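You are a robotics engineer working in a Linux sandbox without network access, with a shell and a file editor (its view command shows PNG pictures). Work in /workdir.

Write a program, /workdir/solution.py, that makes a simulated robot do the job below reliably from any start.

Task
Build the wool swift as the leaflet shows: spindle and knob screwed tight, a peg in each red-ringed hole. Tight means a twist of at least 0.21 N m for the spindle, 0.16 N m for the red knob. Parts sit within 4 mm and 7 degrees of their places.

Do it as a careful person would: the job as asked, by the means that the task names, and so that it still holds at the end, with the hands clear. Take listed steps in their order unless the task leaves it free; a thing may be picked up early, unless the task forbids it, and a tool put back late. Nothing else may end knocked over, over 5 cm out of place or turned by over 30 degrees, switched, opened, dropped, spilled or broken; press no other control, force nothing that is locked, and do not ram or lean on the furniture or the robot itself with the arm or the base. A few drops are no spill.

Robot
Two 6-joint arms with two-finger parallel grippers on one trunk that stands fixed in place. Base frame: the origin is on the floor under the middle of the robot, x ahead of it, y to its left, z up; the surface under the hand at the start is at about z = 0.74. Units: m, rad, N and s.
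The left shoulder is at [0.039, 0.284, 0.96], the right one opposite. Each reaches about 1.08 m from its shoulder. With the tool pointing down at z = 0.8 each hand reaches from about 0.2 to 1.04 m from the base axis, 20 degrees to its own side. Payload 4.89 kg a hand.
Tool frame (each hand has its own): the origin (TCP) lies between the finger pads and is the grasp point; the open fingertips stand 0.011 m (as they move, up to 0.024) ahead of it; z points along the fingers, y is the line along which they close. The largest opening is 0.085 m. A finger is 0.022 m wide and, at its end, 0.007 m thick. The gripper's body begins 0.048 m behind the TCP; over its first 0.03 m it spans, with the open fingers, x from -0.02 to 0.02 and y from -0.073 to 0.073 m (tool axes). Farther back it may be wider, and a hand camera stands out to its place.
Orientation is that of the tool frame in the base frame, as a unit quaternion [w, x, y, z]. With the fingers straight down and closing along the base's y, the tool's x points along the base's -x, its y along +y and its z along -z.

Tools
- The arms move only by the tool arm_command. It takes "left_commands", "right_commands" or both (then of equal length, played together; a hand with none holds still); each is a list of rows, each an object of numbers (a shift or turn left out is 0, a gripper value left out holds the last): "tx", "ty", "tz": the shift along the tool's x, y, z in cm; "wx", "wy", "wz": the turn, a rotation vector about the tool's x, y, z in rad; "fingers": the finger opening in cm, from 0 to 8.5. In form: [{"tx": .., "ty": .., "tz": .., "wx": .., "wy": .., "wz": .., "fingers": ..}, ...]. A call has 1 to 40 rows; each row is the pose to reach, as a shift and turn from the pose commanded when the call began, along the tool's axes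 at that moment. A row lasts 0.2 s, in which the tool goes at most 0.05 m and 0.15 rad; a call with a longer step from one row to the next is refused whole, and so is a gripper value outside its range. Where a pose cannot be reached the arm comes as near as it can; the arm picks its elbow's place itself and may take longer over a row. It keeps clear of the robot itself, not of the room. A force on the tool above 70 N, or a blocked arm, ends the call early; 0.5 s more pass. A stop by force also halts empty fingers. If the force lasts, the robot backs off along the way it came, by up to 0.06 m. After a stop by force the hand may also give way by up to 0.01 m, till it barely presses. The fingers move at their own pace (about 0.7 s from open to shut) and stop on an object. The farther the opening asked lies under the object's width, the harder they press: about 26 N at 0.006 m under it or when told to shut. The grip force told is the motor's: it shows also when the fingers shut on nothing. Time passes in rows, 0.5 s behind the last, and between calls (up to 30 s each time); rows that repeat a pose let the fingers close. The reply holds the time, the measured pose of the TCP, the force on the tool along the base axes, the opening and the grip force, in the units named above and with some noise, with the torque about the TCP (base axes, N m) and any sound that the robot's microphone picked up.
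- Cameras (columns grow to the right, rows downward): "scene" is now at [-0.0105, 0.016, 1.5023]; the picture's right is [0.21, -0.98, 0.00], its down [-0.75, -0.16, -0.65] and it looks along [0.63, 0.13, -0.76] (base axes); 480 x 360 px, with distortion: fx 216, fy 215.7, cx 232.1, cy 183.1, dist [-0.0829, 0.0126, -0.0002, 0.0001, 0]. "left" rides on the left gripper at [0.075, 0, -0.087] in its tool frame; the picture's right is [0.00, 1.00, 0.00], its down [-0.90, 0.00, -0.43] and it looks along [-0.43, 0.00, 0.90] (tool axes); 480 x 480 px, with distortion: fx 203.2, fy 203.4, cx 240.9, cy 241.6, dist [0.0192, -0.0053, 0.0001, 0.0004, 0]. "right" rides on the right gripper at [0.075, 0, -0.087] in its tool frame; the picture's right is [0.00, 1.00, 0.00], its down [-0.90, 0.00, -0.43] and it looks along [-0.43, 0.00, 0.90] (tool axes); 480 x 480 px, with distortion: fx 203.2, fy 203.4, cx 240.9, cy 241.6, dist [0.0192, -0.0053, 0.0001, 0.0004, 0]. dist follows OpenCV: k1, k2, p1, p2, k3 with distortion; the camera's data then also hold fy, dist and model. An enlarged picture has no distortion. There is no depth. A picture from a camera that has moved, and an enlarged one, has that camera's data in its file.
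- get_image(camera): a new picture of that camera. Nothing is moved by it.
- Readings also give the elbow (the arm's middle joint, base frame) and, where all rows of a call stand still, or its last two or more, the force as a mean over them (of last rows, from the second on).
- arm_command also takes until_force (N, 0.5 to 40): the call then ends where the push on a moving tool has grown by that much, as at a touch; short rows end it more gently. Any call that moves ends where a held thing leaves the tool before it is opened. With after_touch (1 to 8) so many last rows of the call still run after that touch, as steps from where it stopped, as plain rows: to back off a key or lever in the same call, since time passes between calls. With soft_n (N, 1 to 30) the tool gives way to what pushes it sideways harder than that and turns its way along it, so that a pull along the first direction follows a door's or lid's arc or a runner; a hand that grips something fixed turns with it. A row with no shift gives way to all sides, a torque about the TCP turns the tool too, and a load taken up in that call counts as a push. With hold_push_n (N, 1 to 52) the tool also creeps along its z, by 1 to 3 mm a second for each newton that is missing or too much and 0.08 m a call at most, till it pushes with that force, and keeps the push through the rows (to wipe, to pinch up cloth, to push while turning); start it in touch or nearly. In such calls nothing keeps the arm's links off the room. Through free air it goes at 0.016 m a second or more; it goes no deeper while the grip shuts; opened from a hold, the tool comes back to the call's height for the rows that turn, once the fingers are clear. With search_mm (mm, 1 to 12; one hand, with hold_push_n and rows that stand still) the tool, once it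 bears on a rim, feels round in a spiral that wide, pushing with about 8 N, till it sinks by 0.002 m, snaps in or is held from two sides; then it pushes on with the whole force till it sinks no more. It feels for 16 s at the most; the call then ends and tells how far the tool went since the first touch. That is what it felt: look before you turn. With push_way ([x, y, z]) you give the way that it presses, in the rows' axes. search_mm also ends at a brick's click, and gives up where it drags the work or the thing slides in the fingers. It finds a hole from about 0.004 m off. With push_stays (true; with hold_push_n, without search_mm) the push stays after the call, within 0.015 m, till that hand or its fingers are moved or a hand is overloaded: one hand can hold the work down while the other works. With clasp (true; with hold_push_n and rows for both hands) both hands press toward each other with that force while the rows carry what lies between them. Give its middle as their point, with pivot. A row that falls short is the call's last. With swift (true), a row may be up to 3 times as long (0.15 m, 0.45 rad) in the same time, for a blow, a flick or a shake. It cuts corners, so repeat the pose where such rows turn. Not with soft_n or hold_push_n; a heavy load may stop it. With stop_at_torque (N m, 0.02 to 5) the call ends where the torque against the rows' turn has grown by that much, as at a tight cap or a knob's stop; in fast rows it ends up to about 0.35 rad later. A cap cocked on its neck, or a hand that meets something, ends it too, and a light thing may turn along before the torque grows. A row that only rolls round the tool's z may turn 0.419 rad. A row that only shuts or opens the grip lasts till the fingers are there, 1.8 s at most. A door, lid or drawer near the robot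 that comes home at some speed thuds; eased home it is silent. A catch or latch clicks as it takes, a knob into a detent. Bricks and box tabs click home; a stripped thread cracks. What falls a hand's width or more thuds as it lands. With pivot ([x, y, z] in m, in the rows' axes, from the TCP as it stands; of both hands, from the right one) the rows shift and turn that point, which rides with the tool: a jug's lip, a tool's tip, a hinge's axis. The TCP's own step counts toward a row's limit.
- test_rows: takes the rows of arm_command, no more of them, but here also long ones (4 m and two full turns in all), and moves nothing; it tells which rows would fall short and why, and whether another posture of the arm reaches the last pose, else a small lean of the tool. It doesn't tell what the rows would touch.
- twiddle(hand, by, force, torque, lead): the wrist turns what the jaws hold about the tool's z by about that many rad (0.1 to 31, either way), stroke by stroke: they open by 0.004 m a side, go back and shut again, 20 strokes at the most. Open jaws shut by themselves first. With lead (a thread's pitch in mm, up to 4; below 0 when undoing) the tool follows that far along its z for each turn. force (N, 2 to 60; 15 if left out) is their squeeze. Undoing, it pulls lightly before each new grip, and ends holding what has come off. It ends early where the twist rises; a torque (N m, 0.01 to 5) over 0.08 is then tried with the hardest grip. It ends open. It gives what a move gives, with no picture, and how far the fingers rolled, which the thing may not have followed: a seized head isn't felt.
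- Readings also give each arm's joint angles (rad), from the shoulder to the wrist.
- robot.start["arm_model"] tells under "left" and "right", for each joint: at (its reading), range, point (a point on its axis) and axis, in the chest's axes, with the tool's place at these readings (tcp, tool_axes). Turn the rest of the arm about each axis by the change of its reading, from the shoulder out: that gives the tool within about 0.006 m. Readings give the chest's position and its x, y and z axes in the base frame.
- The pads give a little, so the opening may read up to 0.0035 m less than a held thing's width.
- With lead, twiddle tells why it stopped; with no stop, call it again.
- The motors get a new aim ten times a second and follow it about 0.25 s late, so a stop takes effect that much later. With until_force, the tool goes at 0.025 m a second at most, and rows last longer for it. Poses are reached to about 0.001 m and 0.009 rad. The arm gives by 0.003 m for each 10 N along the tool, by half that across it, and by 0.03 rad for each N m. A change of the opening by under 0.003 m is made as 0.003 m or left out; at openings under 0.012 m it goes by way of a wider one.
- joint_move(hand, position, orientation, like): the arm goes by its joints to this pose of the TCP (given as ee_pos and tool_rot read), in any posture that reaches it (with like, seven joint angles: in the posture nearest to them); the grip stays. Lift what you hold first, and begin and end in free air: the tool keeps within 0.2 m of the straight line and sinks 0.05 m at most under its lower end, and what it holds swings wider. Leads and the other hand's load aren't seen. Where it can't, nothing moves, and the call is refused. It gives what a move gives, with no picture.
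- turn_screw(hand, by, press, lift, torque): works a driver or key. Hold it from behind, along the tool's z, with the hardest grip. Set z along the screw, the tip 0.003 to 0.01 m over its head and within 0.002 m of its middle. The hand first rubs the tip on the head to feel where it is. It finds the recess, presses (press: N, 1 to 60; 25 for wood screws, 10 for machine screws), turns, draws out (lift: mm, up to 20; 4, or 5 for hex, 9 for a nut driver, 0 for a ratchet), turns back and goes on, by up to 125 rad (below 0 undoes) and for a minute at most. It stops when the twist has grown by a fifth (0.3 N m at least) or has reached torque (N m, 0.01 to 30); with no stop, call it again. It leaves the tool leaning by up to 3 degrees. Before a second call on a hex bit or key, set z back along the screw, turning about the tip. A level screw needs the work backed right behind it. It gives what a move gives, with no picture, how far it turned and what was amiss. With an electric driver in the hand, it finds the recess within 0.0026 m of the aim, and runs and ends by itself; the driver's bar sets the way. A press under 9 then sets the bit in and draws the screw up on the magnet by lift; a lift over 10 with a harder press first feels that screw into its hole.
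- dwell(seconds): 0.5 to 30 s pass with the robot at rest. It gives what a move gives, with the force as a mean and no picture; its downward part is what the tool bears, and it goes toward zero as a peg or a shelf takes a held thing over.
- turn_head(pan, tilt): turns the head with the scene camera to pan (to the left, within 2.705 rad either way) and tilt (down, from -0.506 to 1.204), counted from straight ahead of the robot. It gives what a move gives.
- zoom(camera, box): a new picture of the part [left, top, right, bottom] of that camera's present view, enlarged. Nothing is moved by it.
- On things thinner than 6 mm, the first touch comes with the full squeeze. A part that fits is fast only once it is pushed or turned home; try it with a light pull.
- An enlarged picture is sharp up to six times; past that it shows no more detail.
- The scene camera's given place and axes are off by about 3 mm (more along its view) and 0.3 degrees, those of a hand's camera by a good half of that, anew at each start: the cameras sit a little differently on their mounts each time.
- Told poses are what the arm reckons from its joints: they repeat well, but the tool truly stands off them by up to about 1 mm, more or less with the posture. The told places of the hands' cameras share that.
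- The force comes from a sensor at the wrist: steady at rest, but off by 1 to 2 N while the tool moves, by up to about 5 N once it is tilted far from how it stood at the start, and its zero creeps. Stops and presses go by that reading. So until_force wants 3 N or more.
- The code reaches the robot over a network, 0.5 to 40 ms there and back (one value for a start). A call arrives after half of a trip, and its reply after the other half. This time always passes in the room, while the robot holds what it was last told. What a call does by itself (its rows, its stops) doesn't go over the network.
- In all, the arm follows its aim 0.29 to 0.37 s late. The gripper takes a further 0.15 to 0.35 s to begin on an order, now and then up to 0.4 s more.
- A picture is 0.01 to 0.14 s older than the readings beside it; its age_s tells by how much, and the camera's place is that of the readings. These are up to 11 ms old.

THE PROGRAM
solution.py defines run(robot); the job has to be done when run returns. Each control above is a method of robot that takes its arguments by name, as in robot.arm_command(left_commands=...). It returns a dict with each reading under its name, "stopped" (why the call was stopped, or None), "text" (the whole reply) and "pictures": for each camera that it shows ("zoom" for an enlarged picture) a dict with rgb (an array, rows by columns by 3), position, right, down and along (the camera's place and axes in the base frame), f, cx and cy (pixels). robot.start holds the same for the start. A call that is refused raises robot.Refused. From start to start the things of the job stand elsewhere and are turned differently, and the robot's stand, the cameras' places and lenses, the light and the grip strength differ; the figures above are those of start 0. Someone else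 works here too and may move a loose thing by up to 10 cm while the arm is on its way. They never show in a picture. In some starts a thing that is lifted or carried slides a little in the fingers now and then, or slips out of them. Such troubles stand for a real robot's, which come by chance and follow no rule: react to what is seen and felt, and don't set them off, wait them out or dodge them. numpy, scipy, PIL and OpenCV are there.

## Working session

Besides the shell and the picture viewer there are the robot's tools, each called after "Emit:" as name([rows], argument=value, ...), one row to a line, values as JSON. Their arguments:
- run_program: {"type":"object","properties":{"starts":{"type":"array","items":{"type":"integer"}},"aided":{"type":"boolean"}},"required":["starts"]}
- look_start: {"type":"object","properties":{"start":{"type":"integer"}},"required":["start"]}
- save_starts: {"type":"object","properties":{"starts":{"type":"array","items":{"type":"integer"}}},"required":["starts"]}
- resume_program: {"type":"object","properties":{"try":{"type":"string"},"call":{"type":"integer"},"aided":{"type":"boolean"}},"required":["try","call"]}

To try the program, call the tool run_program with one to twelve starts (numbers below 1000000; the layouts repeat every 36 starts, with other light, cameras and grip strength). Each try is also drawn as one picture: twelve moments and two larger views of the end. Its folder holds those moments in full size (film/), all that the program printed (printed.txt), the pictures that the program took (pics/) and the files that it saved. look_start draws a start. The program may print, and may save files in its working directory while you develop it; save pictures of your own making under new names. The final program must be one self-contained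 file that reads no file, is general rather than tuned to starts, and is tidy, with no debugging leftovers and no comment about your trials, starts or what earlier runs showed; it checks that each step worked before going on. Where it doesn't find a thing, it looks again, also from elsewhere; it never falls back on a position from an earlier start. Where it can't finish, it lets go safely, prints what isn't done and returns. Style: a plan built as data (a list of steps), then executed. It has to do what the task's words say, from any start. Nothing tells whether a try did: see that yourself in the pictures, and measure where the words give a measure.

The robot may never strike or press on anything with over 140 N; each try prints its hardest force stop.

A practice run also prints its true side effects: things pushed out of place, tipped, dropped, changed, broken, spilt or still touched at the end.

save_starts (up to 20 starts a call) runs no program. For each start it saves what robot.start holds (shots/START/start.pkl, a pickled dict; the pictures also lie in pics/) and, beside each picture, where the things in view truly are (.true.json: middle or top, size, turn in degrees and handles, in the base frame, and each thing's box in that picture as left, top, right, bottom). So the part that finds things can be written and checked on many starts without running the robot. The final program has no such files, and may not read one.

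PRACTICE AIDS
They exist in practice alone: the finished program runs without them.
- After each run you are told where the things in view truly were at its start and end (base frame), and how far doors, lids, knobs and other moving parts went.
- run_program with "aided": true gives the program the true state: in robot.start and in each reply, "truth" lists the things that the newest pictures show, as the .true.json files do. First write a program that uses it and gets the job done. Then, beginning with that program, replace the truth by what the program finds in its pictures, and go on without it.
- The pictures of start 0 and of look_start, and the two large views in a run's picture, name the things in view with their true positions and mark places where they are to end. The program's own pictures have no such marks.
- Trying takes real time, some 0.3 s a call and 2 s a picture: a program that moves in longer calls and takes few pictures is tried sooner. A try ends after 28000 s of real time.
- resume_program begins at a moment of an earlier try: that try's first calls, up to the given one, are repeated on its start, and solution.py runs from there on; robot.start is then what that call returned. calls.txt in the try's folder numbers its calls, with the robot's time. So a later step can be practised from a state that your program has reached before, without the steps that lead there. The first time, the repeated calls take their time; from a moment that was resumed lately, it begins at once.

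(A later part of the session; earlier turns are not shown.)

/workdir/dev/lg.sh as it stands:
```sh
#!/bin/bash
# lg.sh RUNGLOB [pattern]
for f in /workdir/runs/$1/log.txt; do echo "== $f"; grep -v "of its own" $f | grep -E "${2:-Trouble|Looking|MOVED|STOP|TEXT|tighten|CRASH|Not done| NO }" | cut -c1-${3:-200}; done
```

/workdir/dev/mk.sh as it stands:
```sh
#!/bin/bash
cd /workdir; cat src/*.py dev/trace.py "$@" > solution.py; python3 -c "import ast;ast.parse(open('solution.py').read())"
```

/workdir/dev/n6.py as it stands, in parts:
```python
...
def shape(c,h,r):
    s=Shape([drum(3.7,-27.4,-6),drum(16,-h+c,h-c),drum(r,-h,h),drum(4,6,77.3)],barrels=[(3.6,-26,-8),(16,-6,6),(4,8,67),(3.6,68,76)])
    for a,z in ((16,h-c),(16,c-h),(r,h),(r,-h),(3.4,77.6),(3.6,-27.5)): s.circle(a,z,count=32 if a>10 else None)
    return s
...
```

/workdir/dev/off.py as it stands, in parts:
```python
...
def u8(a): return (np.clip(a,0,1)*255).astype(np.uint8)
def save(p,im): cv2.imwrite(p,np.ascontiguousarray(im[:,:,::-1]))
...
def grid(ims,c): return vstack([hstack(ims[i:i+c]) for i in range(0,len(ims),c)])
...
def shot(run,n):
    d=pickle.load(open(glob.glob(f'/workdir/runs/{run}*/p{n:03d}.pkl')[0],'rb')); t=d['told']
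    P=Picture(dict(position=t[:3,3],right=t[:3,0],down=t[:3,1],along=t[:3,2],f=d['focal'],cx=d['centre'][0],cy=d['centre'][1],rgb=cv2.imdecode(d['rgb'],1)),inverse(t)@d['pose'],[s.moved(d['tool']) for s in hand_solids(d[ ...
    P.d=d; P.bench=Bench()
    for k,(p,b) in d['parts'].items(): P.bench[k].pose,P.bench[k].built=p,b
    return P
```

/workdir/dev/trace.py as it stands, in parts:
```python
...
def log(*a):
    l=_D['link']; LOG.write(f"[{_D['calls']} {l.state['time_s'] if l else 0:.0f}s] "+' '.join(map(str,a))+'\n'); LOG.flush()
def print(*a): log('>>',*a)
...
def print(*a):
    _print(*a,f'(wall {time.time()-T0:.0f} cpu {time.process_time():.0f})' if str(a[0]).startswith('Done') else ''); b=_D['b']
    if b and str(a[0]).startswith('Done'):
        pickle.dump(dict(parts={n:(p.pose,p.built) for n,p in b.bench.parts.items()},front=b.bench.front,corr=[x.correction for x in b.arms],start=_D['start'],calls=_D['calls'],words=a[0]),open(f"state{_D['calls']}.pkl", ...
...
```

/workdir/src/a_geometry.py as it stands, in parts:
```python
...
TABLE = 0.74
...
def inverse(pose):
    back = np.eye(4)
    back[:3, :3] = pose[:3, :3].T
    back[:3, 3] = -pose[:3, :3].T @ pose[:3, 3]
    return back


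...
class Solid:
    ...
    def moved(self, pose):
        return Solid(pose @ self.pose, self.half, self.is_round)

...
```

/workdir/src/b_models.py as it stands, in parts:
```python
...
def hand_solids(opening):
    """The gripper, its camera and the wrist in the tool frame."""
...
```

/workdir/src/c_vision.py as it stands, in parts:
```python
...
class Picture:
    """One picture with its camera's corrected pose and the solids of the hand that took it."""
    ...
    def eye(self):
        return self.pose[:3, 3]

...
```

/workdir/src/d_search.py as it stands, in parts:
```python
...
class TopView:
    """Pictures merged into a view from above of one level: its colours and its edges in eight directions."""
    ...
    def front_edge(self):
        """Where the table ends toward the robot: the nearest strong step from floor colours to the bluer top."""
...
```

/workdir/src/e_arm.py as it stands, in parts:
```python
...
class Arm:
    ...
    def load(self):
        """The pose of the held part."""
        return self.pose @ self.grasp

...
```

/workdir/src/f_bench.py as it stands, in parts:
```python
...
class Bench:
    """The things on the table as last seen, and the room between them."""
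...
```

```bash
cd /workdir; dev/lg.sh "033_start1[4,6-9]" | cut -c1-220
```

```text
== /workdir/runs/033_start14/log.txt
[100 385s]   STOP twiddle it turns too hard, or the strokes slip, at about 0.09 N m
[112 405s]   tighten True zero 0.05 24 29 43 46 | lower foot:-135/0.753 dark arm:-159/0.749 spindle:-179/0.798 red knob:-83/0.776 -> lower foot:-136/0.753 dark arm:-159/0.749 spindle:174/0.798 red kno
[244 868s]   STOP twiddle it turns too hard, or the strokes slip, at about 0.50 N m
[261 891s]   tighten True zero 0.02 23 16 15 11 5 12 31 44 44 | lower foot:-135/0.753 dark arm:80/0.82 spindle:165/0.798 red knob:-55/0.852 -> lower foot:-135/0.753 dark arm:79/0.82 spindle:164/0.798 
== /workdir/runs/033_start16/log.txt
[85 227s]   STOP arm_command stopped in row 6 (left hand): the held thing left the tool; the commanded pose is now the measured one
[85 227s] >> Trouble: the left arm was stopped on its way: stopped in row 6 (left hand): the held thing left the tool; the commanded pose is now the measured one. 
[99 251s]   track ov036 spindle NO 0.13/124 (-5.2 2.7 -0.1) (0.0) err(-236.2 88.3 52.5) tilt100 colour 0.32
[99 251s] >> Looking for the spindle. 
[156 573s]   tighten True zero -0.02 30 33 16 35 45 58 | lower foot:-151/0.753 dark arm:11/0.749 spindle:107/0.798 red knob:-79/0.776 -> lower foot:-151/0.753 dark arm:11/0.749 spindle:101/0.798 red k
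[222 725s]   STOP arm_command stopped in row 7 (left hand): the held thing left the tool; the commanded pose is now the measured one
[222 725s] >> Trouble: the left arm was stopped on its way: stopped in row 7 (left hand): the held thing left the tool; the commanded pose is now the measured one. 
[236 746s]   track ov067 pale arm NO 0.27/55 (-4.1 0.7 0.1) (-0.2) err(-239.7 -293.2 71.0) yaw-6.9 colour 0.00
[236 746s] >> Looking for the pale arm. 
[311 1066s]   STOP twiddle it turns too hard, or the strokes slip, at about 0.51 N m
[323 1085s]   tighten True zero 0.00 6 29 28 46 50 | lower foot:-151/0.753 dark arm:66/0.82 spindle:89/0.798 red knob:-42/0.852 -> lower foot:-151/0.753 dark arm:66/0.82 spindle:88/0.798 red knob:-45/
== /workdir/runs/033_start17/log.txt
[23 66s]   STOP arm_command stopped in row 7 (left hand): the held thing left the tool; the commanded pose is now the measured one
[23 66s] >> Trouble: the left arm was stopped on its way: stopped in row 7 (left hand): the held thing left the tool; the commanded pose is now the measured one. 
[26 70s] >> Looking for the lower foot. 
[129 484s]   tighten True zero 0.03 31 43 33 70 66 | lower foot:44/0.753 dark arm:0/0.749 spindle:-129/0.798 red knob:-85/0.776 -> lower foot:43/0.753 dark arm:0/0.749 spindle:-141/0.798 red knob:-85/
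[197 630s]   STOP arm_command stopped in row 11 (left hand): the held thing left the tool; the commanded pose is now the measured one
[197 630s] >> Trouble: the left arm was stopped on its way: stopped in row 11 (left hand): the held thing left the tool; the commanded pose is now the measured one. 
[211 651s]   track ov058 pale arm NO 0.23/75 (-3.8 1.8 0.2) (-0.8) err(-192.3 -283.0 71.0) yaw-11.3 colour 0.00
[211 651s] >> Looking for the pale arm. 
[242 710s]   STOP arm_command stopped in row 5 (left hand): the held thing left the tool; the commanded pose is now the measured one
[242 710s]   TEXT heard: thud
[242 710s] >> Trouble: the left arm was stopped on its way: stopped in row 5 (left hand): the held thing left the tool; the commanded pose is now the measured one. 
[256 730s]   track ov074 collar NO 0.26/76 (3.0 -5.2 -0.0) (0.0) err(-90.6 312.5 65.5) colour 0.00
[256 730s] >> Looking for the collar. 
[311 1013s]   STOP twiddle it turns too hard, or the strokes slip, at about 0.58 N m
[324 1030s]   tighten True zero 0.03 18 28 29 49 56 | lower foot:43/0.753 dark arm:-96/0.82 spindle:-147/0.798 red knob:-77/0.852 -> lower foot:43/0.753 dark arm:-96/0.82 spindle:-148/0.798 red knob:-
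== /workdir/runs/033_start18/log.txt
[67 175s]   MOVED spindle (2.5 -13.3 0.0) (6.4)
[109 424s]   tighten True zero -0.03 31 48 55 | lower foot:59/0.753 dark arm:0/0.749 spindle:-104/0.798 red knob:-98/0.776 -> lower foot:59/0.753 dark arm:0/0.749 spindle:-112/0.798 red knob:-98/0.776
[116 447s]   track ov033 spacer NO 0.02/106 (0.6 3.5 0.1) (0.0) err(161.5 1210.9 0.0) colour 0.71
[116 447s] >> Looking for the spacer. 
[122 456s]   MOVED parts board (12.6 18.3 0.0) (-0.1)
[124 464s]   track ov038 spacer NO 0.01/106 (4.1 -0.3 0.1) (0.0) err(174.2 1229.1 0.0) colour 0.62
[126 472s]   track ov039 spacer NO 0.15/105 (-6.1 -3.6 -0.0) (0.0) err(296.0 672.9 0.0) colour 0.00
[128 474s]   track ov040 spacer NO 0.13/105 (-1.3 -1.1 -0.0) (0.0) err(302.6 656.4 0.0) colour 0.00
[143 504s]   track ov049 spacer NO 0.42/106 (4.3 7.1 0.1) (0.0) err(6.3 -8.0 -24.0) colour 1.00
[160 547s]   track ov054 bearing ring NO 0.11/96 (5.7 6.7 -0.1) (0.0) err(225.1 1101.1 0.5) colour 0.00
[160 547s] >> Looking for the bearing ring. 
[232 701s]   track ov079 collar NO 0.25/84 (18.7 9.4 -0.2) (0.0) err(334.2 1217.0 0.5) colour 0.90
[232 701s] >> Looking for the collar. 
[240 719s]   track ov084 collar NO 0.26/85 (1.4 4.4 0.2) (0.0) err(206.3 1331.8 0.5) colour 1.00
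[255 750s]   track ov093 collar NO 0.51/84 (7.6 8.3 0.3) (0.0) err(3.1 -8.2 -23.5) colour 1.00
[273 788s]   track ov098 knob NO 0.16/71 (9.7 7.8 -0.0) (0.0) err(45.2 1244.3 0.5) colour 0.00
[273 788s] >> Looking for the knob. 
[325 1068s]   STOP twiddle it turns too hard, or the strokes slip, at about 0.54 N m
[343 1090s]   tighten True zero -0.01 30 29 30 26 23 19 15 11 6 13 38 46 | lower foot:59/0.753 dark arm:-85/0.82 spindle:-123/0.798 red knob:-76/0.852 -> lower foot:58/0.753 dark arm:-87/0.82 spindle:
[362 1140s]   track ov120 peg 1 NO 0.07/91 (0.2 5.8 0.0) (0.0) err(-82.8 1183.4 0.5) colour 1.00
[362 1140s] >> Looking for the peg 1. 
[370 1157s]   track ov125 peg 1 NO 0.39/105 (7.8 -1.8 -0.0) (-2.9) err(-66.0 1103.1 -25.0) colour 0.89
[372 1164s]   track ov126 peg 1 NO 0.45/106 (-3.3 0.9 0.0) (0.8) err(-317.0 1128.7 -49.0) colour 0.95
[389 1204s]   track ov135 peg 1 NO 0.38/111 (-3.1 -5.2 -0.0) (0.0) err(-19.3 -18.3 -25.0) colour 0.99
[391 1206s]   track ov136 peg 1 NO 0.30/111 (5.0 2.9 0.0) (-0.3) err(22.3 -28.1 -51.0) tilt12 colour 0.93
[411 1256s]   track ov147 peg 1 NO 0.27/116 (2.3 4.5 0.1) (0.7) err(-20.2 -0.2 -25.0) colour 0.76
[411 1256s] >> Trouble: the peg 1 was not found where a hand can take it. 
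[425 1286s]   track ov153 peg 1 NO 0.14/54 (4.3 -0.5 -0.0) (0.0) err(-114.4 197.1 65.4) colour 0.00
[425 1286s] >> Looking for the peg 1. 
[435 1311s]   track ov158 peg 1 NO 0.32/79 (9.9 6.8 0.1) (-5.0) err(-182.3 1239.7 -25.0) colour 0.85
[452 1351s]   track ov167 peg 1 NO 0.27/111 (-3.2 -4.3 -0.0) (0.3) err(-18.5 -18.8 -25.0) colour 0.99
[456 1368s]   track ov168 peg 1 NO 0.47/111 (3.9 8.6 -0.1) (1.8) err(15.4 -2.5 -49.0) colour 1.00
[475 1413s]   track ov179 peg 1 NO 0.17/113 (-7.6 7.2 -0.0) (3.3) err(-20.0 -28.8 -25.0) colour 0.99
[475 1413s] >> Trouble: the peg 1 was not found where a hand can take it. 
[489 1442s]   track ov185 peg 1 NO 0.31/61 (-4.8 2.2 0.0) (0.0) err(-118.7 197.2 65.4) colour 0.00
[489 1442s] >> Looking for the peg 1. 
[499 1468s]   track ov190 peg 1 NO 0.32/100 (6.5 5.0 -0.0) (-3.7) err(-39.6 1134.9 -25.0) colour 1.00
[502 1479s]   track ov191 peg 1 NO 0.43/113 (-2.2 2.7 0.1) (-1.6) err(-186.8 1250.7 -25.0) colour 0.71
[517 1508s]   track ov200 peg 1 NO 0.23/106 (-3.4 -7.3 0.2) (0.6) err(-3.8 -5.0 -25.0) colour 0.93
[519 1514s]   track ov201 peg 1 NO 0.25/61 (-6.1 17.6 0.0) (10.5) err(-19.7 -11.4 -27.0) tilt11 colour 1.00
[538 1560s]   track ov212 peg 1 NO 0.53/112 (2.4 0.7 -0.1) (1.7) err(-195.6 44.2 -49.0) colour 1.00
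[541 1572s]   track ov213 peg 1 NO 0.45/108 (-8.8 -2.3 0.2) (-0.9) err(7.3 0.2 -25.0) colour 1.00
[541 1572s] >> Trouble: the peg 1 was not found where a hand can take it. 
[554 1595s]   track ov219 peg 1 NO 0.18/58 (4.9 -0.9 0.0) (0.0) err(-200.6 306.2 65.4) colour 0.01
[554 1595s] >> Looking for the peg 1. 
[564 1621s]   MOVED peg 1 (13.7 3.1 0.0) (-3.3)
[568 1627s] >> Trouble: the fingers did not shut on the peg 1 as they should. 
[580 1653s] >> Not done: put in the first peg; put in the second peg; put in the third peg; put in the fourth peg; check the arms' angle; move the hands clear. 
== /workdir/runs/033_start19/log.txt
[66 160s]   MOVED spindle (11.8 3.1 0.0) (7.1)
[94 414s]   STOP twiddle it turns too hard, or the strokes slip, at about 0.14 N m
[106 432s]   tighten True zero 0.02 17 30 41 55 | lower foot:30/0.753 dark arm:-25/0.749 spindle:-159/0.798 red knob:-94/0.776 -> lower foot:29/0.753 dark arm:-25/0.749 spindle:-166/0.798 red knob:-94
[223 868s]   STOP twiddle it turns too hard, or the strokes slip, at about 0.71 N m
[233 884s]   tighten True zero -0.02 58 60 | lower foot:29/0.753 dark arm:65/0.82 spindle:-179/0.798 red knob:-72/0.852 -> lower foot:29/0.753 dark arm:64/0.82 spindle:-179/0.798 red knob:-72/0.852
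```

```bash
cd /workdir; cat dev/off.py; cat dev/mont.py; ls runs/033_start18 | head -20; ls runs/033_start18/pics | sed -n 30,50p; sed -n '/Done: screw the spindle/,/Done: slide on the wooden/p' runs/033_start18/log.txt | cut -c1-170
```

```text
import glob,pickle,json,sys,time
import numpy as np
np.set_printoptions(precision=4,suppress=True,linewidth=200)
def source():
    return ''.join(open(f).read() for f in sorted(glob.glob('/workdir/src/*.py')))
G={'__name__':'__main__'}
exec(compile(source(),'solution','exec'),G)
globals().update({k:v for k,v in G.items() if not k.startswith('__')})
def truth(s):
    T={}
    for f in glob.glob(f'/workdir/shots/{s}/pics/*.true.json'):
        for t in json.load(open(f))['things']: T[(t['name'],tuple(t['centre']))]=t
    return list(T.values())
def survey(s):
    out=pickle.load(open(f'/workdir/runs/007_start{s}/survey.pkl','rb'))
    return [Picture(d,np.eye(4),[x.moved(p) for x in hand_solids(w)]) for side,d,p,w in out]
STARTS=[1,2,3,4,5,6,8,10,12,14,16,17]
def u8(a): return (np.clip(a,0,1)*255).astype(np.uint8)
def save(p,im): cv2.imwrite(p,np.ascontiguousarray(im[:,:,::-1]))
def vstack(ims):
    w=max(i.shape[1] for i in ims); return np.vstack([np.pad(i,((0,4),(0,w-i.shape[1]),(0,0))) for i in ims])
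def hstack(ims):
    h=max(i.shape[0] for i in ims); return np.hstack([np.pad(i,((0,h-i.shape[0]),(0,4),(0,0))) for i in ims])
def grid(ims,c): return vstack([hstack(ims[i:i+c]) for i in range(0,len(ims),c)])
from PIL import Image
def data_of(run,n):
    f=glob.glob(f'/workdir/runs/{run}*/pics/{n:03d}_zoom.json')[0]
    d=json.load(open(f)); d['rgb']=np.array(Image.open(f[:-5]+'.png').convert('RGB')); return d
def draw(picture,bodies,others=(),k=1.5,base=None):
    im=np.ascontiguousarray(cv2.resize(u8(picture.rgb),None,fx=k,fy=k,interpolation=cv2.INTER_CUBIC)) if base is None else base
    v=EdgeProfiles(picture,bodies,others,MM); off,tr=v.nearest(0.3*MM)
    for px,t in zip(v.pixels,tr): cv2.circle(im,tuple(np.rint(((px+0.5)*k-0.5)*8).astype(int).tolist()),10,(0,255,0) if t>0.25 else (255,0,0),-1,cv2.LINE_AA,3)
    return im
def mm(v): return '('+' '.join(f'{x*1000:.1f}' for x in np.atleast_1d(v))+')'
def dg(v): return '('+' '.join(f'{x/DEG:.2f}' for x in np.atleast_1d(v))+')'
def shot(run,n):
    d=pickle.load(open(glob.glob(f'/workdir/runs/{run}*/p{n:03d}.pkl')[0],'rb')); t=d['told']
    P=Picture(dict(position=t[:3,3],right=t[:3,0],down=t[:3,1],along=t[:3,2],f=d['focal'],cx=d['centre'][0],cy=d['centre'][1],rgb=cv2.imdecode(d['rgb'],1)),inverse(t)@d['pose'],[s.moved(d['tool']) for s in hand_solids(d['opening'])])
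    P.d=d; P.bench=Bench()
    for k,(p,b) in d['parts'].items(): P.bench[k].pose,P.bench[k].built=p,b
    return P
import sys
from PIL import Image, ImageDraw
def mont(files,out,cols=3,scale=1.0,label=True):
    ims=[Image.open(f).convert('RGB') for f in files]
    w=int(max(i.width for i in ims)*scale);h=int(max(i.height for i in ims)*scale)
    rows=(len(ims)+cols-1)//cols
    M=Image.new('RGB',(w*cols,h*rows))
    for k,(i,f) in enumerate(zip(ims,files)):
        i=i.resize((int(i.width*scale),int(i.height*scale)),Image.LANCZOS)
        if label:
            d=ImageDraw.Draw(i); t='/'.join(f.split('/')[-3:]); d.rectangle([0,0,6*len(t),11],fill=(0,0,0)); d.text((1,0),t,fill=(255,255,0))
        M.paste(i,((k%cols)*w,(k//cols)*h))
    M.save(out)
if __name__=='__main__':
    mont(sys.argv[4:],sys.argv[1],int(sys.argv[2]),float(sys.argv[3]))
calls.txt
film
film.png
log.txt
ov009.jpg
ov010.jpg
ov011.jpg
ov012.jpg
ov021.jpg
ov022.jpg
ov023.jpg
ov024.jpg
ov025.jpg
ov026.jpg
ov027.jpg
ov028.jpg
ov029.jpg
ov030.jpg
ov031.jpg
ov032.jpg
036_zoom.png
039_zoom.json
039_zoom.png
041_zoom.json
041_zoom.png
044_zoom.json
044_zoom.png
046_zoom.json
046_zoom.png
052_zoom.json
052_zoom.png
055_zoom.json
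055_zoom.png
057_zoom.json
057_zoom.png
060_zoom.json
060_zoom.png
061_zoom.json
061_zoom.png
065_zoom.json
065_zoom.png
[113 432s] >> Done: screw the spindle tight. (wall 505 cpu 25)
[113 432s]   plan spacer l w38/54 lean0 yaw45 [0.75  0.898 0.775] 
[116 447s]   track ov033 spacer NO 0.02/106 (0.6 3.5 0.1) (0.0) err(161.5 1210.9 0.0) colour 0.71
[116 447s] >> Looking for the spacer. 
[122 456s]   MOVED parts board (12.6 18.3 0.0) (-0.1)
[122 456s]   plan spacer l w38/54 lean0 yaw30 [0.762 0.916 0.775] 
[124 464s]   track ov038 spacer NO 0.01/106 (4.1 -0.3 0.1) (0.0) err(174.2 1229.1 0.0) colour 0.62
[124 464s]   plan spacer l w38/54 lean0 yaw15 [0.884 0.36  0.775] 
[126 472s]   track ov039 spacer NO 0.15/105 (-6.1 -3.6 -0.0) (0.0) err(296.0 672.9 0.0) colour 0.00
[126 472s]   plan spacer l w38/54 lean0 yaw15 [0.891 0.343 0.775] 
[128 474s]   track ov040 spacer NO 0.13/105 (-1.3 -1.1 -0.0) (0.0) err(302.6 656.4 0.0) colour 0.00
[141 494s]   plan spacer r w38/54 lean0 yaw-0 [ 0.594 -0.321  0.751] 
[143 504s]   track ov049 spacer NO 0.42/106 (4.3 7.1 0.1) (0.0) err(6.3 -8.0 -24.0) colour 1.00
[143 504s]   plan spacer r w38/54 lean0 yaw-0 [ 0.585 -0.311  0.775] 
[145 507s]   track ov050 spacer OK 1.00/105 (1.7 -1.0 0.1) (0.0) err(-1.2 0.8 0.0) 
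[145 507s]   plan spacer r w38/54 lean0 yaw-0 [ 0.587 -0.312  0.775] 
[147 512s]   feel r 4 free (0.0 0.1 0.2) F [0 0 0]
[148 512s]   track ov051 spacer OK 1.00/105 (0.3 -0.4 -0.1) (0.0) err(-0.9 0.4 0.0) 
[149 514s]   shut r (37.3) 27.0
[152 520s]   grasp ov052 spacer 1.00/68 (-0.2 0.6 -0.1) (-0.1 0.3 0.0) err(0.2 -0.4 0.1)
[152 520s]   track ov052 lower foot OK 0.84/262 (-0.3 0.7 -0.7) (-0.4) err(-0.9 -0.3 0.0) yaw-0.1 
[154 531s]   feel r 4 hit (0.4 0.2 2.8) F [-1  0  1]
[157 534s]   track ov053 lower foot OK 0.96/150 (-0.5 0.1 0.8) (-0.0) err(-1.4 -0.3 0.0) yaw-0.2 
[157 534s]   track ov053 spacer OK 1.00/95 (0.0 0.4 0.1) (0.0) err(-1.3 0.1 -0.0) 
[157 534s] >> Done: slide on the wooden spacer. (wall 605 cpu 41)
```

```bash
cd /workdir; python3 dev/mont.py dev/a.png 4 0.8 $(ls runs/033_start18/pics/*_zoom.png | head -8); tail -12 runs/033_start18/log.txt | cut -c1-200
```

```text
[554 1595s]   track ov219 peg 1 NO 0.18/58 (4.9 -0.9 0.0) (0.0) err(-200.6 306.2 65.4) colour 0.01
[554 1595s] >> Looking for the peg 1. 
[561 1609s]   plan peg 1 l w14/30 lean36 yaw93 [0.544 0.941 0.748] 
[564 1621s]   MOVED peg 1 (13.7 3.1 0.0) (-3.3)
[564 1621s]   track ov224 peg 1 OK 0.69/58 (13.7 3.1 0.0) (-3.3) err(-254.8 1360.9 -49.0) 
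[564 1621s]   plan peg 1 l w14/30 lean36 yaw89 [0.558 0.944 0.748] 
[566 1626s]   feel l 4 free (-0.5 -0.1 0.1) F [1 0 2]
[567 1626s]   track ov225 peg 1 OK 0.59/83 (0.9 -0.9 0.0) (0.0) err(-253.9 1360.0 -49.0) 
[568 1627s]   shut l (0.0) 22.5
[568 1627s] >> Trouble: the fingers did not shut on the peg 1 as they should. 
[580 1653s]   track ov230 lower foot OK 0.96/151 (-1.2 -0.7 -0.2) (-0.0) err(-1.7 0.0 0.0) yaw-0.1 
[580 1653s] >> Not done: put in the first peg; put in the second peg; put in the third peg; put in the fourth peg; check the arms' angle; move the hands clear. 
```

View /workdir/dev/a.png

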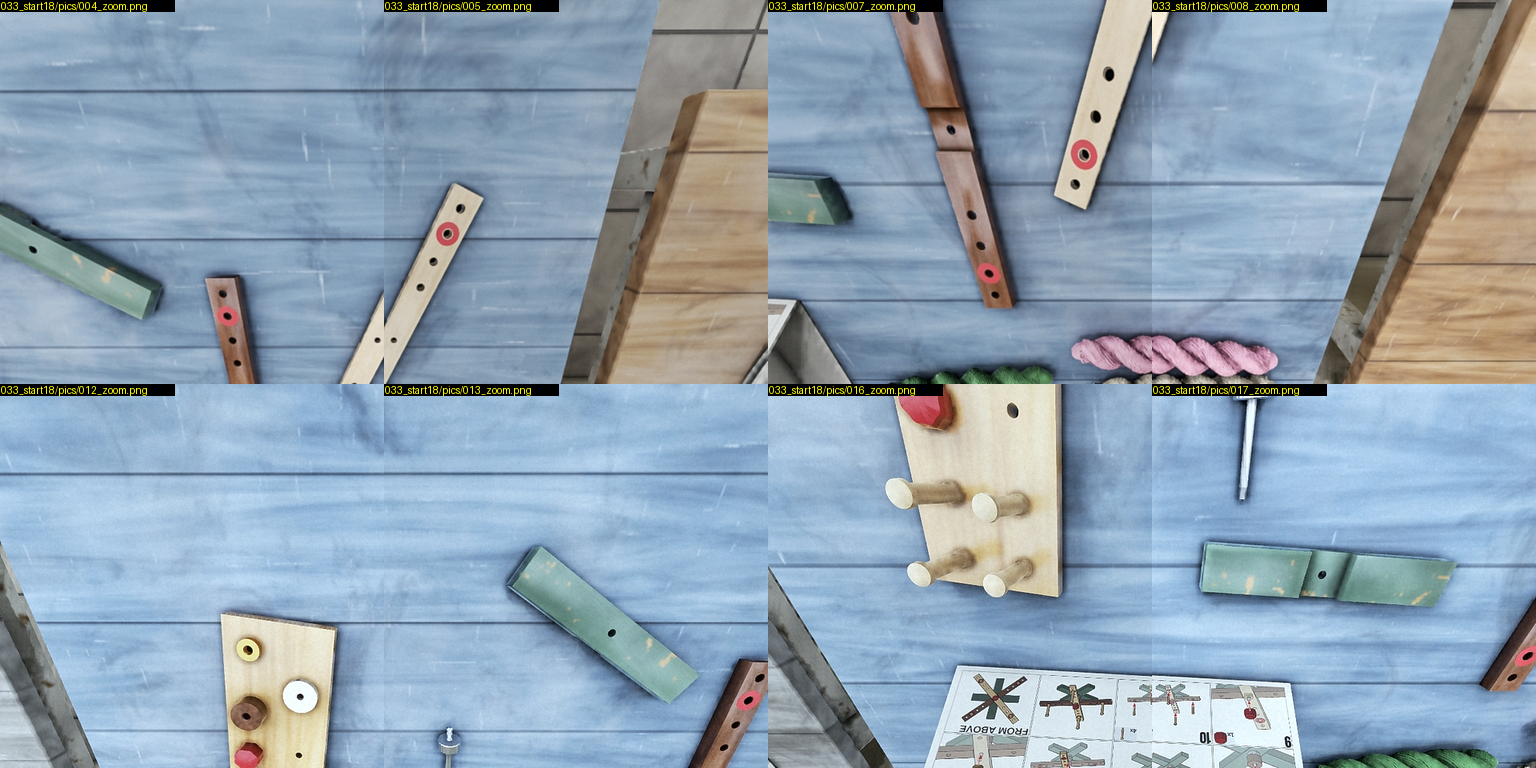

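View /workdir/runs/033_start18/film.png

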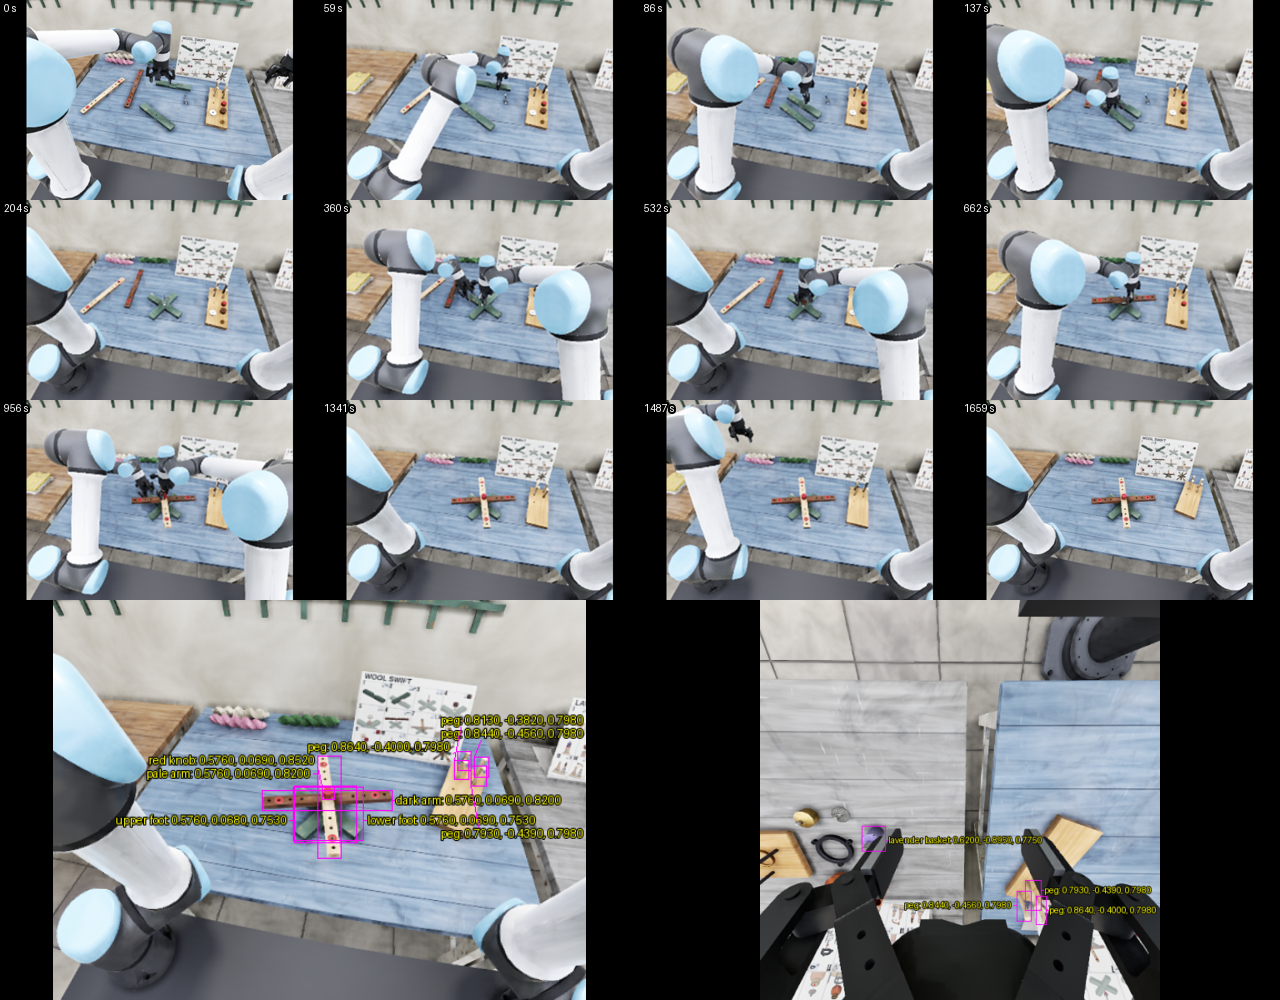

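```bash
cd /workdir; cat dev/n9.py | head -40; ls -d runs/03[0-3]*; cat > dev/o1.py <<'E'
from off import *
RUNS=sorted(glob.glob('/workdir/runs/03[0-3]_start*'),key=lambda f:int(f.split('start')[1]))
ims=[]
for r in RUNS:
    name=r.split('/')[-1]
    pics=[shot(name+'/',n) if False else None for n in ()]
    P=[]
    for n in range(1,9):
        d=pickle.load(open(f'{r}/p{n:03d}.pkl','rb')); t=d['told']
        P.append(Picture(dict(position=t[:3,3],right=t[:3,0],down=t[:3,1],along=t[:3,2],f=d['focal'],cx=d['centre'][0],cy=d['centre'][1],rgb=cv2.imdecode(d['rgb'],1)),np.eye(4),[s.moved(d['tool']) for s in hand_solids(d['opening'])]))
    v=TopView(P,TABLE); im=np.ascontiguousarray(u8(v.rgb)[::-1,::-1]); im=cv2.resize(im,None,fx=.66,fy=.66,interpolation=cv2.INTER_AREA)
    cv2.putText(im,name[4:],(4,16),0,.6,(255,255,0),2); ims.append(im)
save('/workdir/dev/a.png',grid(ims,4))
E
cd dev; python3 o1.py
```

```text
exec(open('/workdir/dev/off.py').read())
for s in sys.argv[1:]:
    pics=[shot(s,n) for n in range(1,9)] if '_' in s else survey(int(s)); T={t['name']:t for t in truth(int(s.split('start')[-1]))}
    b=Bench(); out=[]; b.front=TopView(pics,TABLE).front_edge()
    for name in ON_TABLE:
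        part=b[name]; F=sorted(sightings(pics,part.kind,raised(part.kind.rests[0],TABLE),lambda pose:b.may_rest(part,pose)),key=lambda e:-e[0])
        if name=='leaflet': part.pose=F[0][1]; out.append(f'lea {F[0][0]:.2f} {part.pose[:2,3].round(2)}'); continue
        ok=lambda p:np.linalg.norm((carry(p,Z*0.025*(name=='spindle'))-T[name]['centre'])[:2])<(0.03 if name=='spindle' else 0.01)
        t=max([m for m,p in F if ok(p)],default=0); f=max([m for m,p in F if not ok(p)],default=0); out.append(f'{name[:3]} {t:.2f}/{f:.2f}'+'!!'*int(t<f+0.1 or t<0.45))
        part.pose=F[0][1]
        if name=='parts board': b.stock_board(pics)
    print(s,' '.join(out),flush=True)
runs/030_start0
runs/030_start2
runs/030_start3
runs/031_start4
runs/031_start5
runs/031_start6
runs/031_start7
runs/032_start10
runs/032_start11
runs/032_start12
runs/032_start13
runs/032_start8
runs/032_start9
runs/033_start14
runs/033_start15
runs/033_start16
runs/033_start17
runs/033_start18
runs/033_start19
```

View /workdir/dev/a.png

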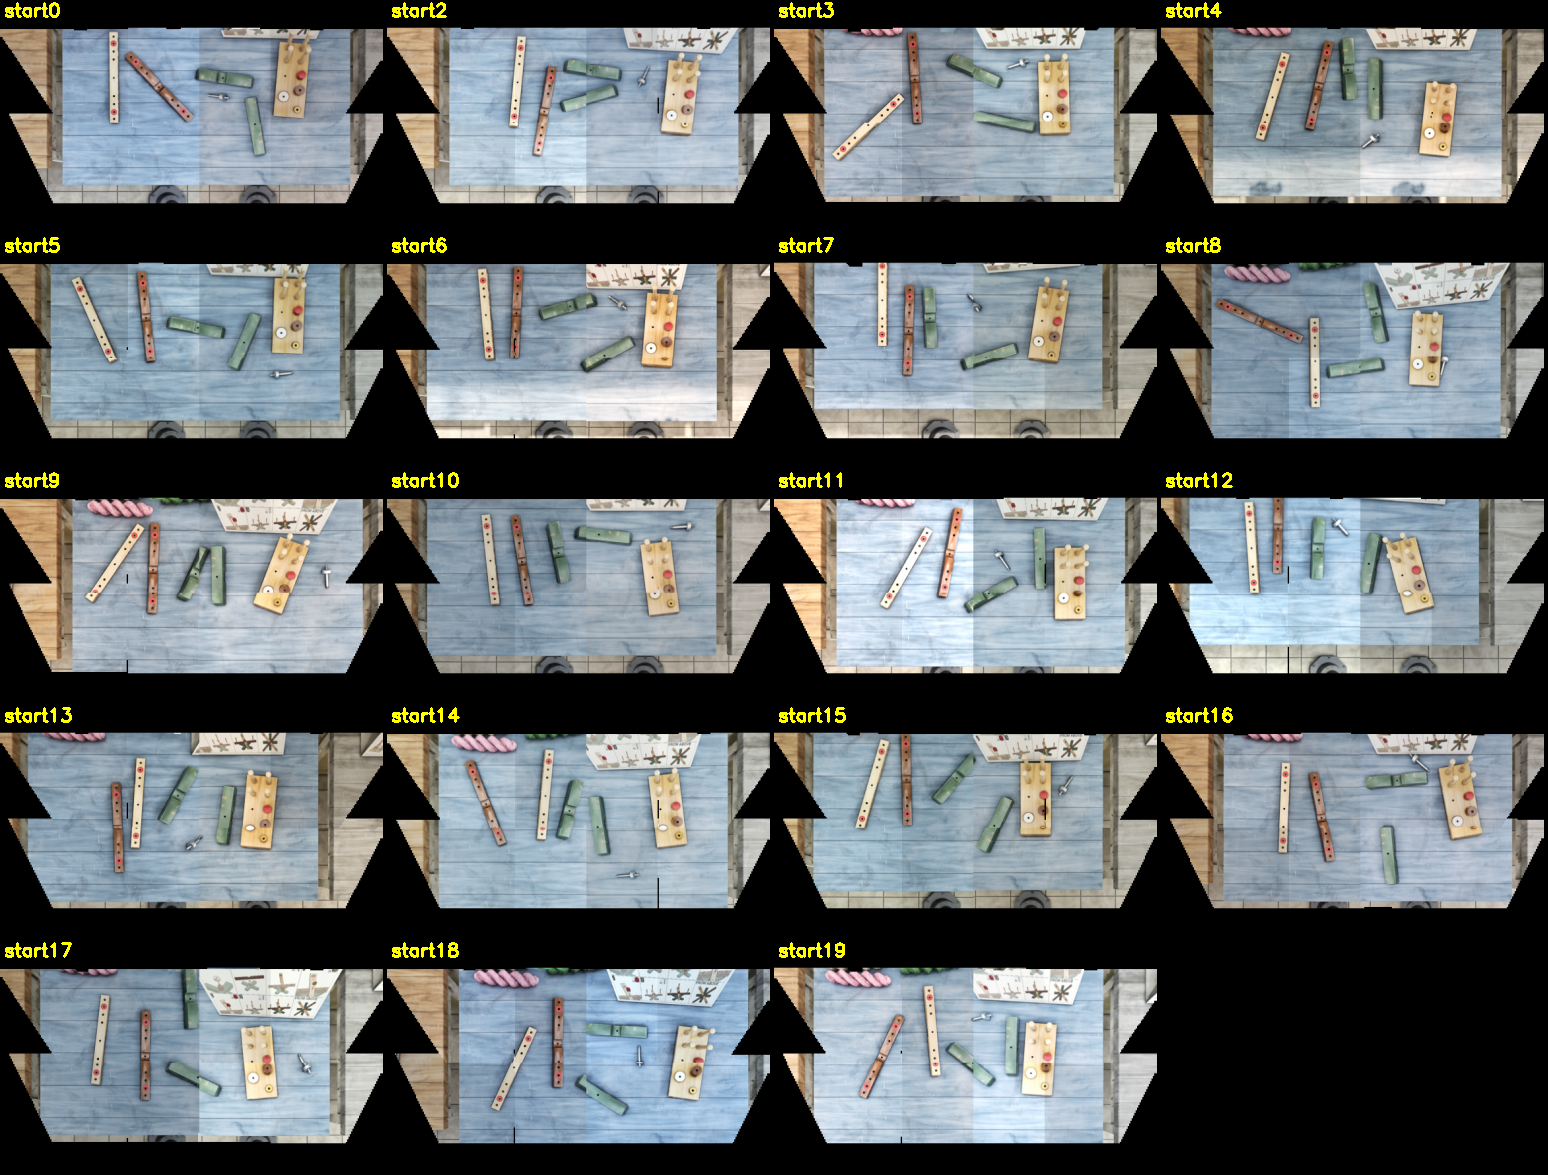

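```bash
cd /workdir; grep -h "mount" runs/03[0-3]*/log.txt | sed 's/.*mount //; s/\[.*//' | tr '\n' ' '; echo; cat >> dev/off.py <<'E'
RUNS={int(f.split('start')[1]):f.split('/')[-1] for f in sorted(glob.glob('/workdir/runs/03[0-3]_start*'))}
def shot(run,n):
    d=pickle.load(open((glob.glob(f'/workdir/runs/{run}/p{n:03d}.pkl') or glob.glob(f'/workdir/runs/{run}*/p{n:03d}.pkl'))[0],'rb')); t=d['told']; c=inverse(t)@d['pose']
    P=Picture(dict(position=t[:3,3],right=t[:3,0],down=t[:3,1],along=t[:3,2],f=d['focal'],cx=d['centre'][0],cy=d['centre'][1],rgb=cv2.imdecode(d['rgb'],1)),c,[s.moved(d['tool']) for s in hand_solids(d['opening'])])
    P.d=d; P.bench=Bench()
    for k,(p,b) in d['parts'].items(): P.bench[k].pose,P.bench[k].built=p,b
    return P
E
cat > dev/o2.py <<'E'
from off import *
for s,r in sorted(RUNS.items()):
    v=TopView([shot(r,n) for n in range(1,9)],TABLE); f=v.front_edge()
    red,green,blue=np.moveaxis(v.rgb+0.02,-1,0); xs=v.LOW[0]+v.CELL*np.arange(len(red)); ys=v.LOW[1]+v.CELL*np.arange(red.shape[1])
    b=np.where((v.steepness>0)&(xs>f)[:,None],np.log(blue/red),-1)
    prof=np.sort(b,0)[-40]
    mid=np.median(prof); on=ys[prof>mid-0.15]; on2=ys[prof>mid/2]
    print(s,f'front {f:.2f} mid {mid:.2f} sides {on[0]:.3f} {on[-1]:.3f} | {on2[0]:.3f} {on2[-1]:.3f} w {on2[-1]-on2[0]:.3f} out max {prof[ys<on2[0]-0.02].max(initial=-1):.2f} {prof[ys>on2[-1]+0.02].max(initial=-1):.2f} in min {prof[(ys>on2[0]+.02)&(ys<on2[-1]-.02)].min():.2f}')
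E
cd dev; python3 o2.py
```

```text
(0.5 0.8 -2.1)  (-1.1 -0.6 -3.5)  (-1.1 1.1 -1.8)  (-0.5 0.1 -1.8)  (-0.2 0.9 1.9)  (-0.5 0.1 -3.2)  (1.4 0.8 -1.3)  (1.1 1.4 -0.5)  (-1.0 0.9 -2.5)  (-0.1 -0.4 -1.9)  (-0.7 -0.8 -0.5)  (0.2 1.3 0.8)  (-0.3 1.2 -3.6)  (-0.1 0.9 -3.1)  (0.9 0.5 1.1)  (0.2 0.3 -0.2)  (0.3 1.7 -1.1)  (-1.0 1.7 -0.0)  (2.3 0.5 0.7)  (-0.6 1.8 1.5)  (-1.2 0.7 3.1)  (-0.4 0.4 -2.4)  (0.1 1.3 2.1)  (-0.8 0.2 -4.6)  (0.1 1.0 1.7)  (0.6 0.9 -0.7)  (2.0 -0.8 -0.7)  (1.3 0.3 -2.2)  (1.3 0.3 -2.0)  (-0.2 -0.3 -0.3)  (0.5 -0.4 -3.7)  (0.2 -0.2 0.2)  (-0.4 -1.1 -1.4)  (-0.9 -0.1 -0.3)  (0.2 -1.0 -1.3)  (1.1 0.4 0.3)  
0 front 0.36 mid 0.23 sides -0.513 0.795 | -0.510 0.792 w 1.302 out max -0.05 -0.04 in min 0.12
2 front 0.36 mid 0.24 sides -0.519 0.795 | -0.519 0.792 w 1.311 out max -0.00 -0.09 in min 0.13
3 front 0.31 mid 0.17 sides -0.465 0.849 | -0.465 0.846 w 1.311 out max -0.04 -0.24 in min 0.14
4 front 0.31 mid 0.18 sides -0.468 0.840 | -0.468 0.840 w 1.308 out max -0.12 -0.24 in min 0.11
5 front 0.36 mid 0.28 sides -0.465 0.846 | -0.465 0.846 w 1.311 out max 0.01 -0.14 in min 0.22
6 front 0.35 mid 0.16 sides -0.420 0.897 | -0.417 0.897 w 1.314 out max -0.12 -0.22 in min -0.01
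7 front 0.41 mid 0.19 sides -0.414 0.894 | -0.411 0.894 w 1.305 out max -0.09 -0.18 in min 0.10
8 front 0.29 mid 0.27 sides -0.465 0.846 | -0.465 0.846 w 1.311 out max 0.00 -0.08 in min 0.21
9 front 0.29 mid 0.14 sides -0.570 0.747 | -0.567 0.747 w 1.314 out max -0.14 -0.24 in min 0.10
10 front 0.35 mid 0.19 sides -0.417 0.894 | -0.417 0.894 w 1.311 out max -0.07 -0.11 in min 0.15
11 front 0.31 mid 0.18 sides -0.516 0.792 | -0.516 0.792 w 1.308 out max -0.03 -0.19 in min 0.16
12 front 0.41 mid 0.27 sides -0.366 0.948 | -0.366 0.948 w 1.314 out max -0.01 -0.09 in min 0.20
13 front 0.31 mid 0.18 sides -0.366 0.951 | -0.366 0.951 w 1.317 out max -0.12 -0.19 in min 0.11
14 front 0.29 mid 0.21 sides -0.468 0.843 | -0.468 0.843 w 1.311 out max -0.01 -0.08 in min 0.13
15 front 0.35 mid 0.19 sides -0.414 0.900 | -0.414 0.897 w 1.311 out max -0.07 -0.15 in min 0.11
16 front 0.31 mid 0.19 sides -0.516 0.792 | -0.516 0.792 w 1.308 out max -0.04 -0.18 in min 0.13
17 front 0.31 mid 0.22 sides -0.420 0.894 | -0.417 0.894 w 1.311 out max -0.02 -0.10 in min 0.15
18 front 0.29 mid 0.34 sides -0.564 0.750 | -0.564 0.750 w 1.314 out max 0.11 -0.04 in min 0.30
19 front 0.29 mid 0.19 sides -0.417 0.897 | -0.417 0.894 w 1.311 out max 0.01 -0.09 in min 0.16
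```

```bash
cd /workdir; for r in 030_start3 033_start16 033_start17; do echo == $r; grep -v "of its own" runs/$r/log.txt | grep -B3 -A9 "STOP arm_command" | grep -E "plan|STOP|Looking" | cut -c1-120; done; grep -h "grasp ov" runs/03[0-3]*/log.txt | awk '{print}' | python3 -c "
import sys,re
for l in sys.stdin:
    m=re.findall(r'\(([^)]*)\)',l); a=[abs(float(x)) for x in m[0].split()]; b=[abs(float(x)) for x in m[1].split()]
    if max(a)>3.5 or max(b)>3: print(l[:130].rstrip())
" | head -30; cat dev/resume.sh
```

```text
== 030_start3
[177 579s]   STOP arm_command stopped in row 7 (left hand): the held thing left the tool; the commanded pose is now the 
[189 599s] >> Looking for the dark arm. 
[195 608s]   plan dark arm l w36/52 lean0 yaw-8 [0.788 0.405 0.749] 
[197 616s]   plan dark arm l w36/52 lean0 yaw-8 [0.788 0.403 0.749] 
== 033_start16
[85 227s]   STOP arm_command stopped in row 6 (left hand): the held thing left the tool; the commanded pose is now the m
[99 251s] >> Looking for the spindle. 
[106 267s]   plan spindle l w8/24 lean53 yaw83 [0.696 0.057 0.757] 
[109 281s]   plan spindle l w8/24 lean53 yaw83 [0.697 0.057 0.757] 
[222 725s]   STOP arm_command stopped in row 7 (left hand): the held thing left the tool; the commanded pose is now the 
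[236 746s] >> Looking for the pale arm. 
[242 755s]   plan pale arm l w36/52 lean0 yaw-9 [0.701 0.463 0.749] 
[244 762s]   plan pale arm l w36/52 lean0 yaw-9 [0.702 0.462 0.749] 
== 033_start17
[23 66s]   STOP arm_command stopped in row 7 (left hand): the held thing left the tool; the commanded pose is now the me
[26 70s] >> Looking for the lower foot. 
[33 87s]   plan lower foot l w45/61 lean0 yaw5 [0.821 0.225 0.753] 
[35 94s]   plan lower foot l w45/61 lean0 yaw5 [0.825 0.227 0.753] 
[197 630s]   STOP arm_command stopped in row 11 (left hand): the held thing left the tool; the commanded pose is now the
[211 651s] >> Looking for the pale arm. 
[217 659s]   plan pale arm l w36/52 lean0 yaw10 [0.621 0.456 0.749] 
[219 667s]   plan pale arm l w36/52 lean0 yaw10 [0.621 0.455 0.749] 
[242 710s]   STOP arm_command stopped in row 5 (left hand): the held thing left the tool; the commanded pose is now the 
[256 730s] >> Looking for the collar. 
[263 744s]   plan collar l w26/42 lean0 yaw-30 [ 0.519 -0.141  0.768] 
[266 758s]   plan collar l w26/42 lean0 yaw-30 [ 0.519 -0.14   0.768] 
[74 204s]   grasp ov028 spindle 0.72/97 0.87/99 (1.0 -0.4 0.7) (-0.0 -3.4 -0.2) err(-0.1 -0.6 1.0) tilt100
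[170 416s]   grasp ov045 spindle 0.26/92 0.87/99 (0.8 3.4 -1.6) (-0.0 5.7 0.0) err(-1.2 -1.4 -1.5) tilt104
[74 185s]   grasp ov028 spindle 0.65/45 0.93/52 (-3.6 -1.7 4.7) (0.1 -0.6 0.2) err(2.2 -2.0 -6.5) tilt1
[224 674s]   grasp ov065 pale arm 1.00/53 (0.1 -1.0 2.4) (0.0 -3.7 -0.2) err(1.6 -0.8 1.1) yaw-0.1 tilt2
[384 1201s]   grasp ov104 peg 2 0.50/82 0.72/82 (-1.1 -1.4 4.8) (1.1 -2.2 0.0) err(1.5 0.3 -2.1) tilt3
[397 1227s]   grasp ov108 peg 3 0.46/81 0.69/77 (2.6 -1.3 -4.9) (0.3 -4.5 0.0) err(-1.8 -3.4 6.4) tilt2
[74 180s]   grasp ov028 spindle 0.76/130 0.84/137 (0.6 1.5 -3.3) (0.1 -4.3 -0.1) err(-3.8 2.7 0.2)
[171 549s]   grasp ov044 dark arm 0.97/65 (-0.5 -0.1 -3.1) (-0.0 5.2 0.1) err(-1.1 0.9 -0.5) yaw-0.1 tilt5
[24 60s]   grasp ov011 lower foot 0.74/74 0.87/76 (0.1 -0.1 2.6) (-0.0 -4.5 0.1) err(-0.7 0.6 1.9) yaw-0.1 tilt5
[200 606s]   grasp ov051 dark arm 0.94/70 (-1.9 -0.9 2.3) (-0.0 -3.4 0.1) err(1.4 -1.5 0.5) yaw-0.4 tilt4
[36 86s]   grasp ov017 lower foot 0.59/79 1.00/71 (1.2 -0.7 -5.1) (0.0 0.0 0.1) err(0.7 1.8 5.6) yaw-0.0
[63 144s]   grasp ov025 lower foot 0.62/79 0.96/72 (0.9 -1.0 -5.2) (-0.0 -0.0 -0.2) err(0.8 0.9 5.1) yaw-0.8
[107 242s]   grasp ov042 lower foot 0.49/79 0.90/73 (-2.0 -0.3 -5.2) (0.1 -0.1 0.5) err(0.9 1.2 4.9) yaw-0.5
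#!/bin/bash
# resume.sh RUN CALLS [extra files]
cd /workdir; f=$(ls runs/$1*/state$2.pkl); shift; shift
python3 - "$f" > /tmp/resume_state.py <<'P'
import sys,pickle,zlib,base64,numpy as np
st=pickle.load(open(sys.argv[1],'rb'))
st['start']['pictures']={k:{**v,'rgb':np.zeros_like(v['rgb'])} for k,v in st['start']['pictures'].items()}
print("import zlib,base64\nRESUME=pickle.loads(zlib.decompress(base64.b64decode(%r)))"%base64.b64encode(zlib.compress(pickle.dumps(st))))
P
dev/mk.sh /tmp/resume_state.py "$@"
```

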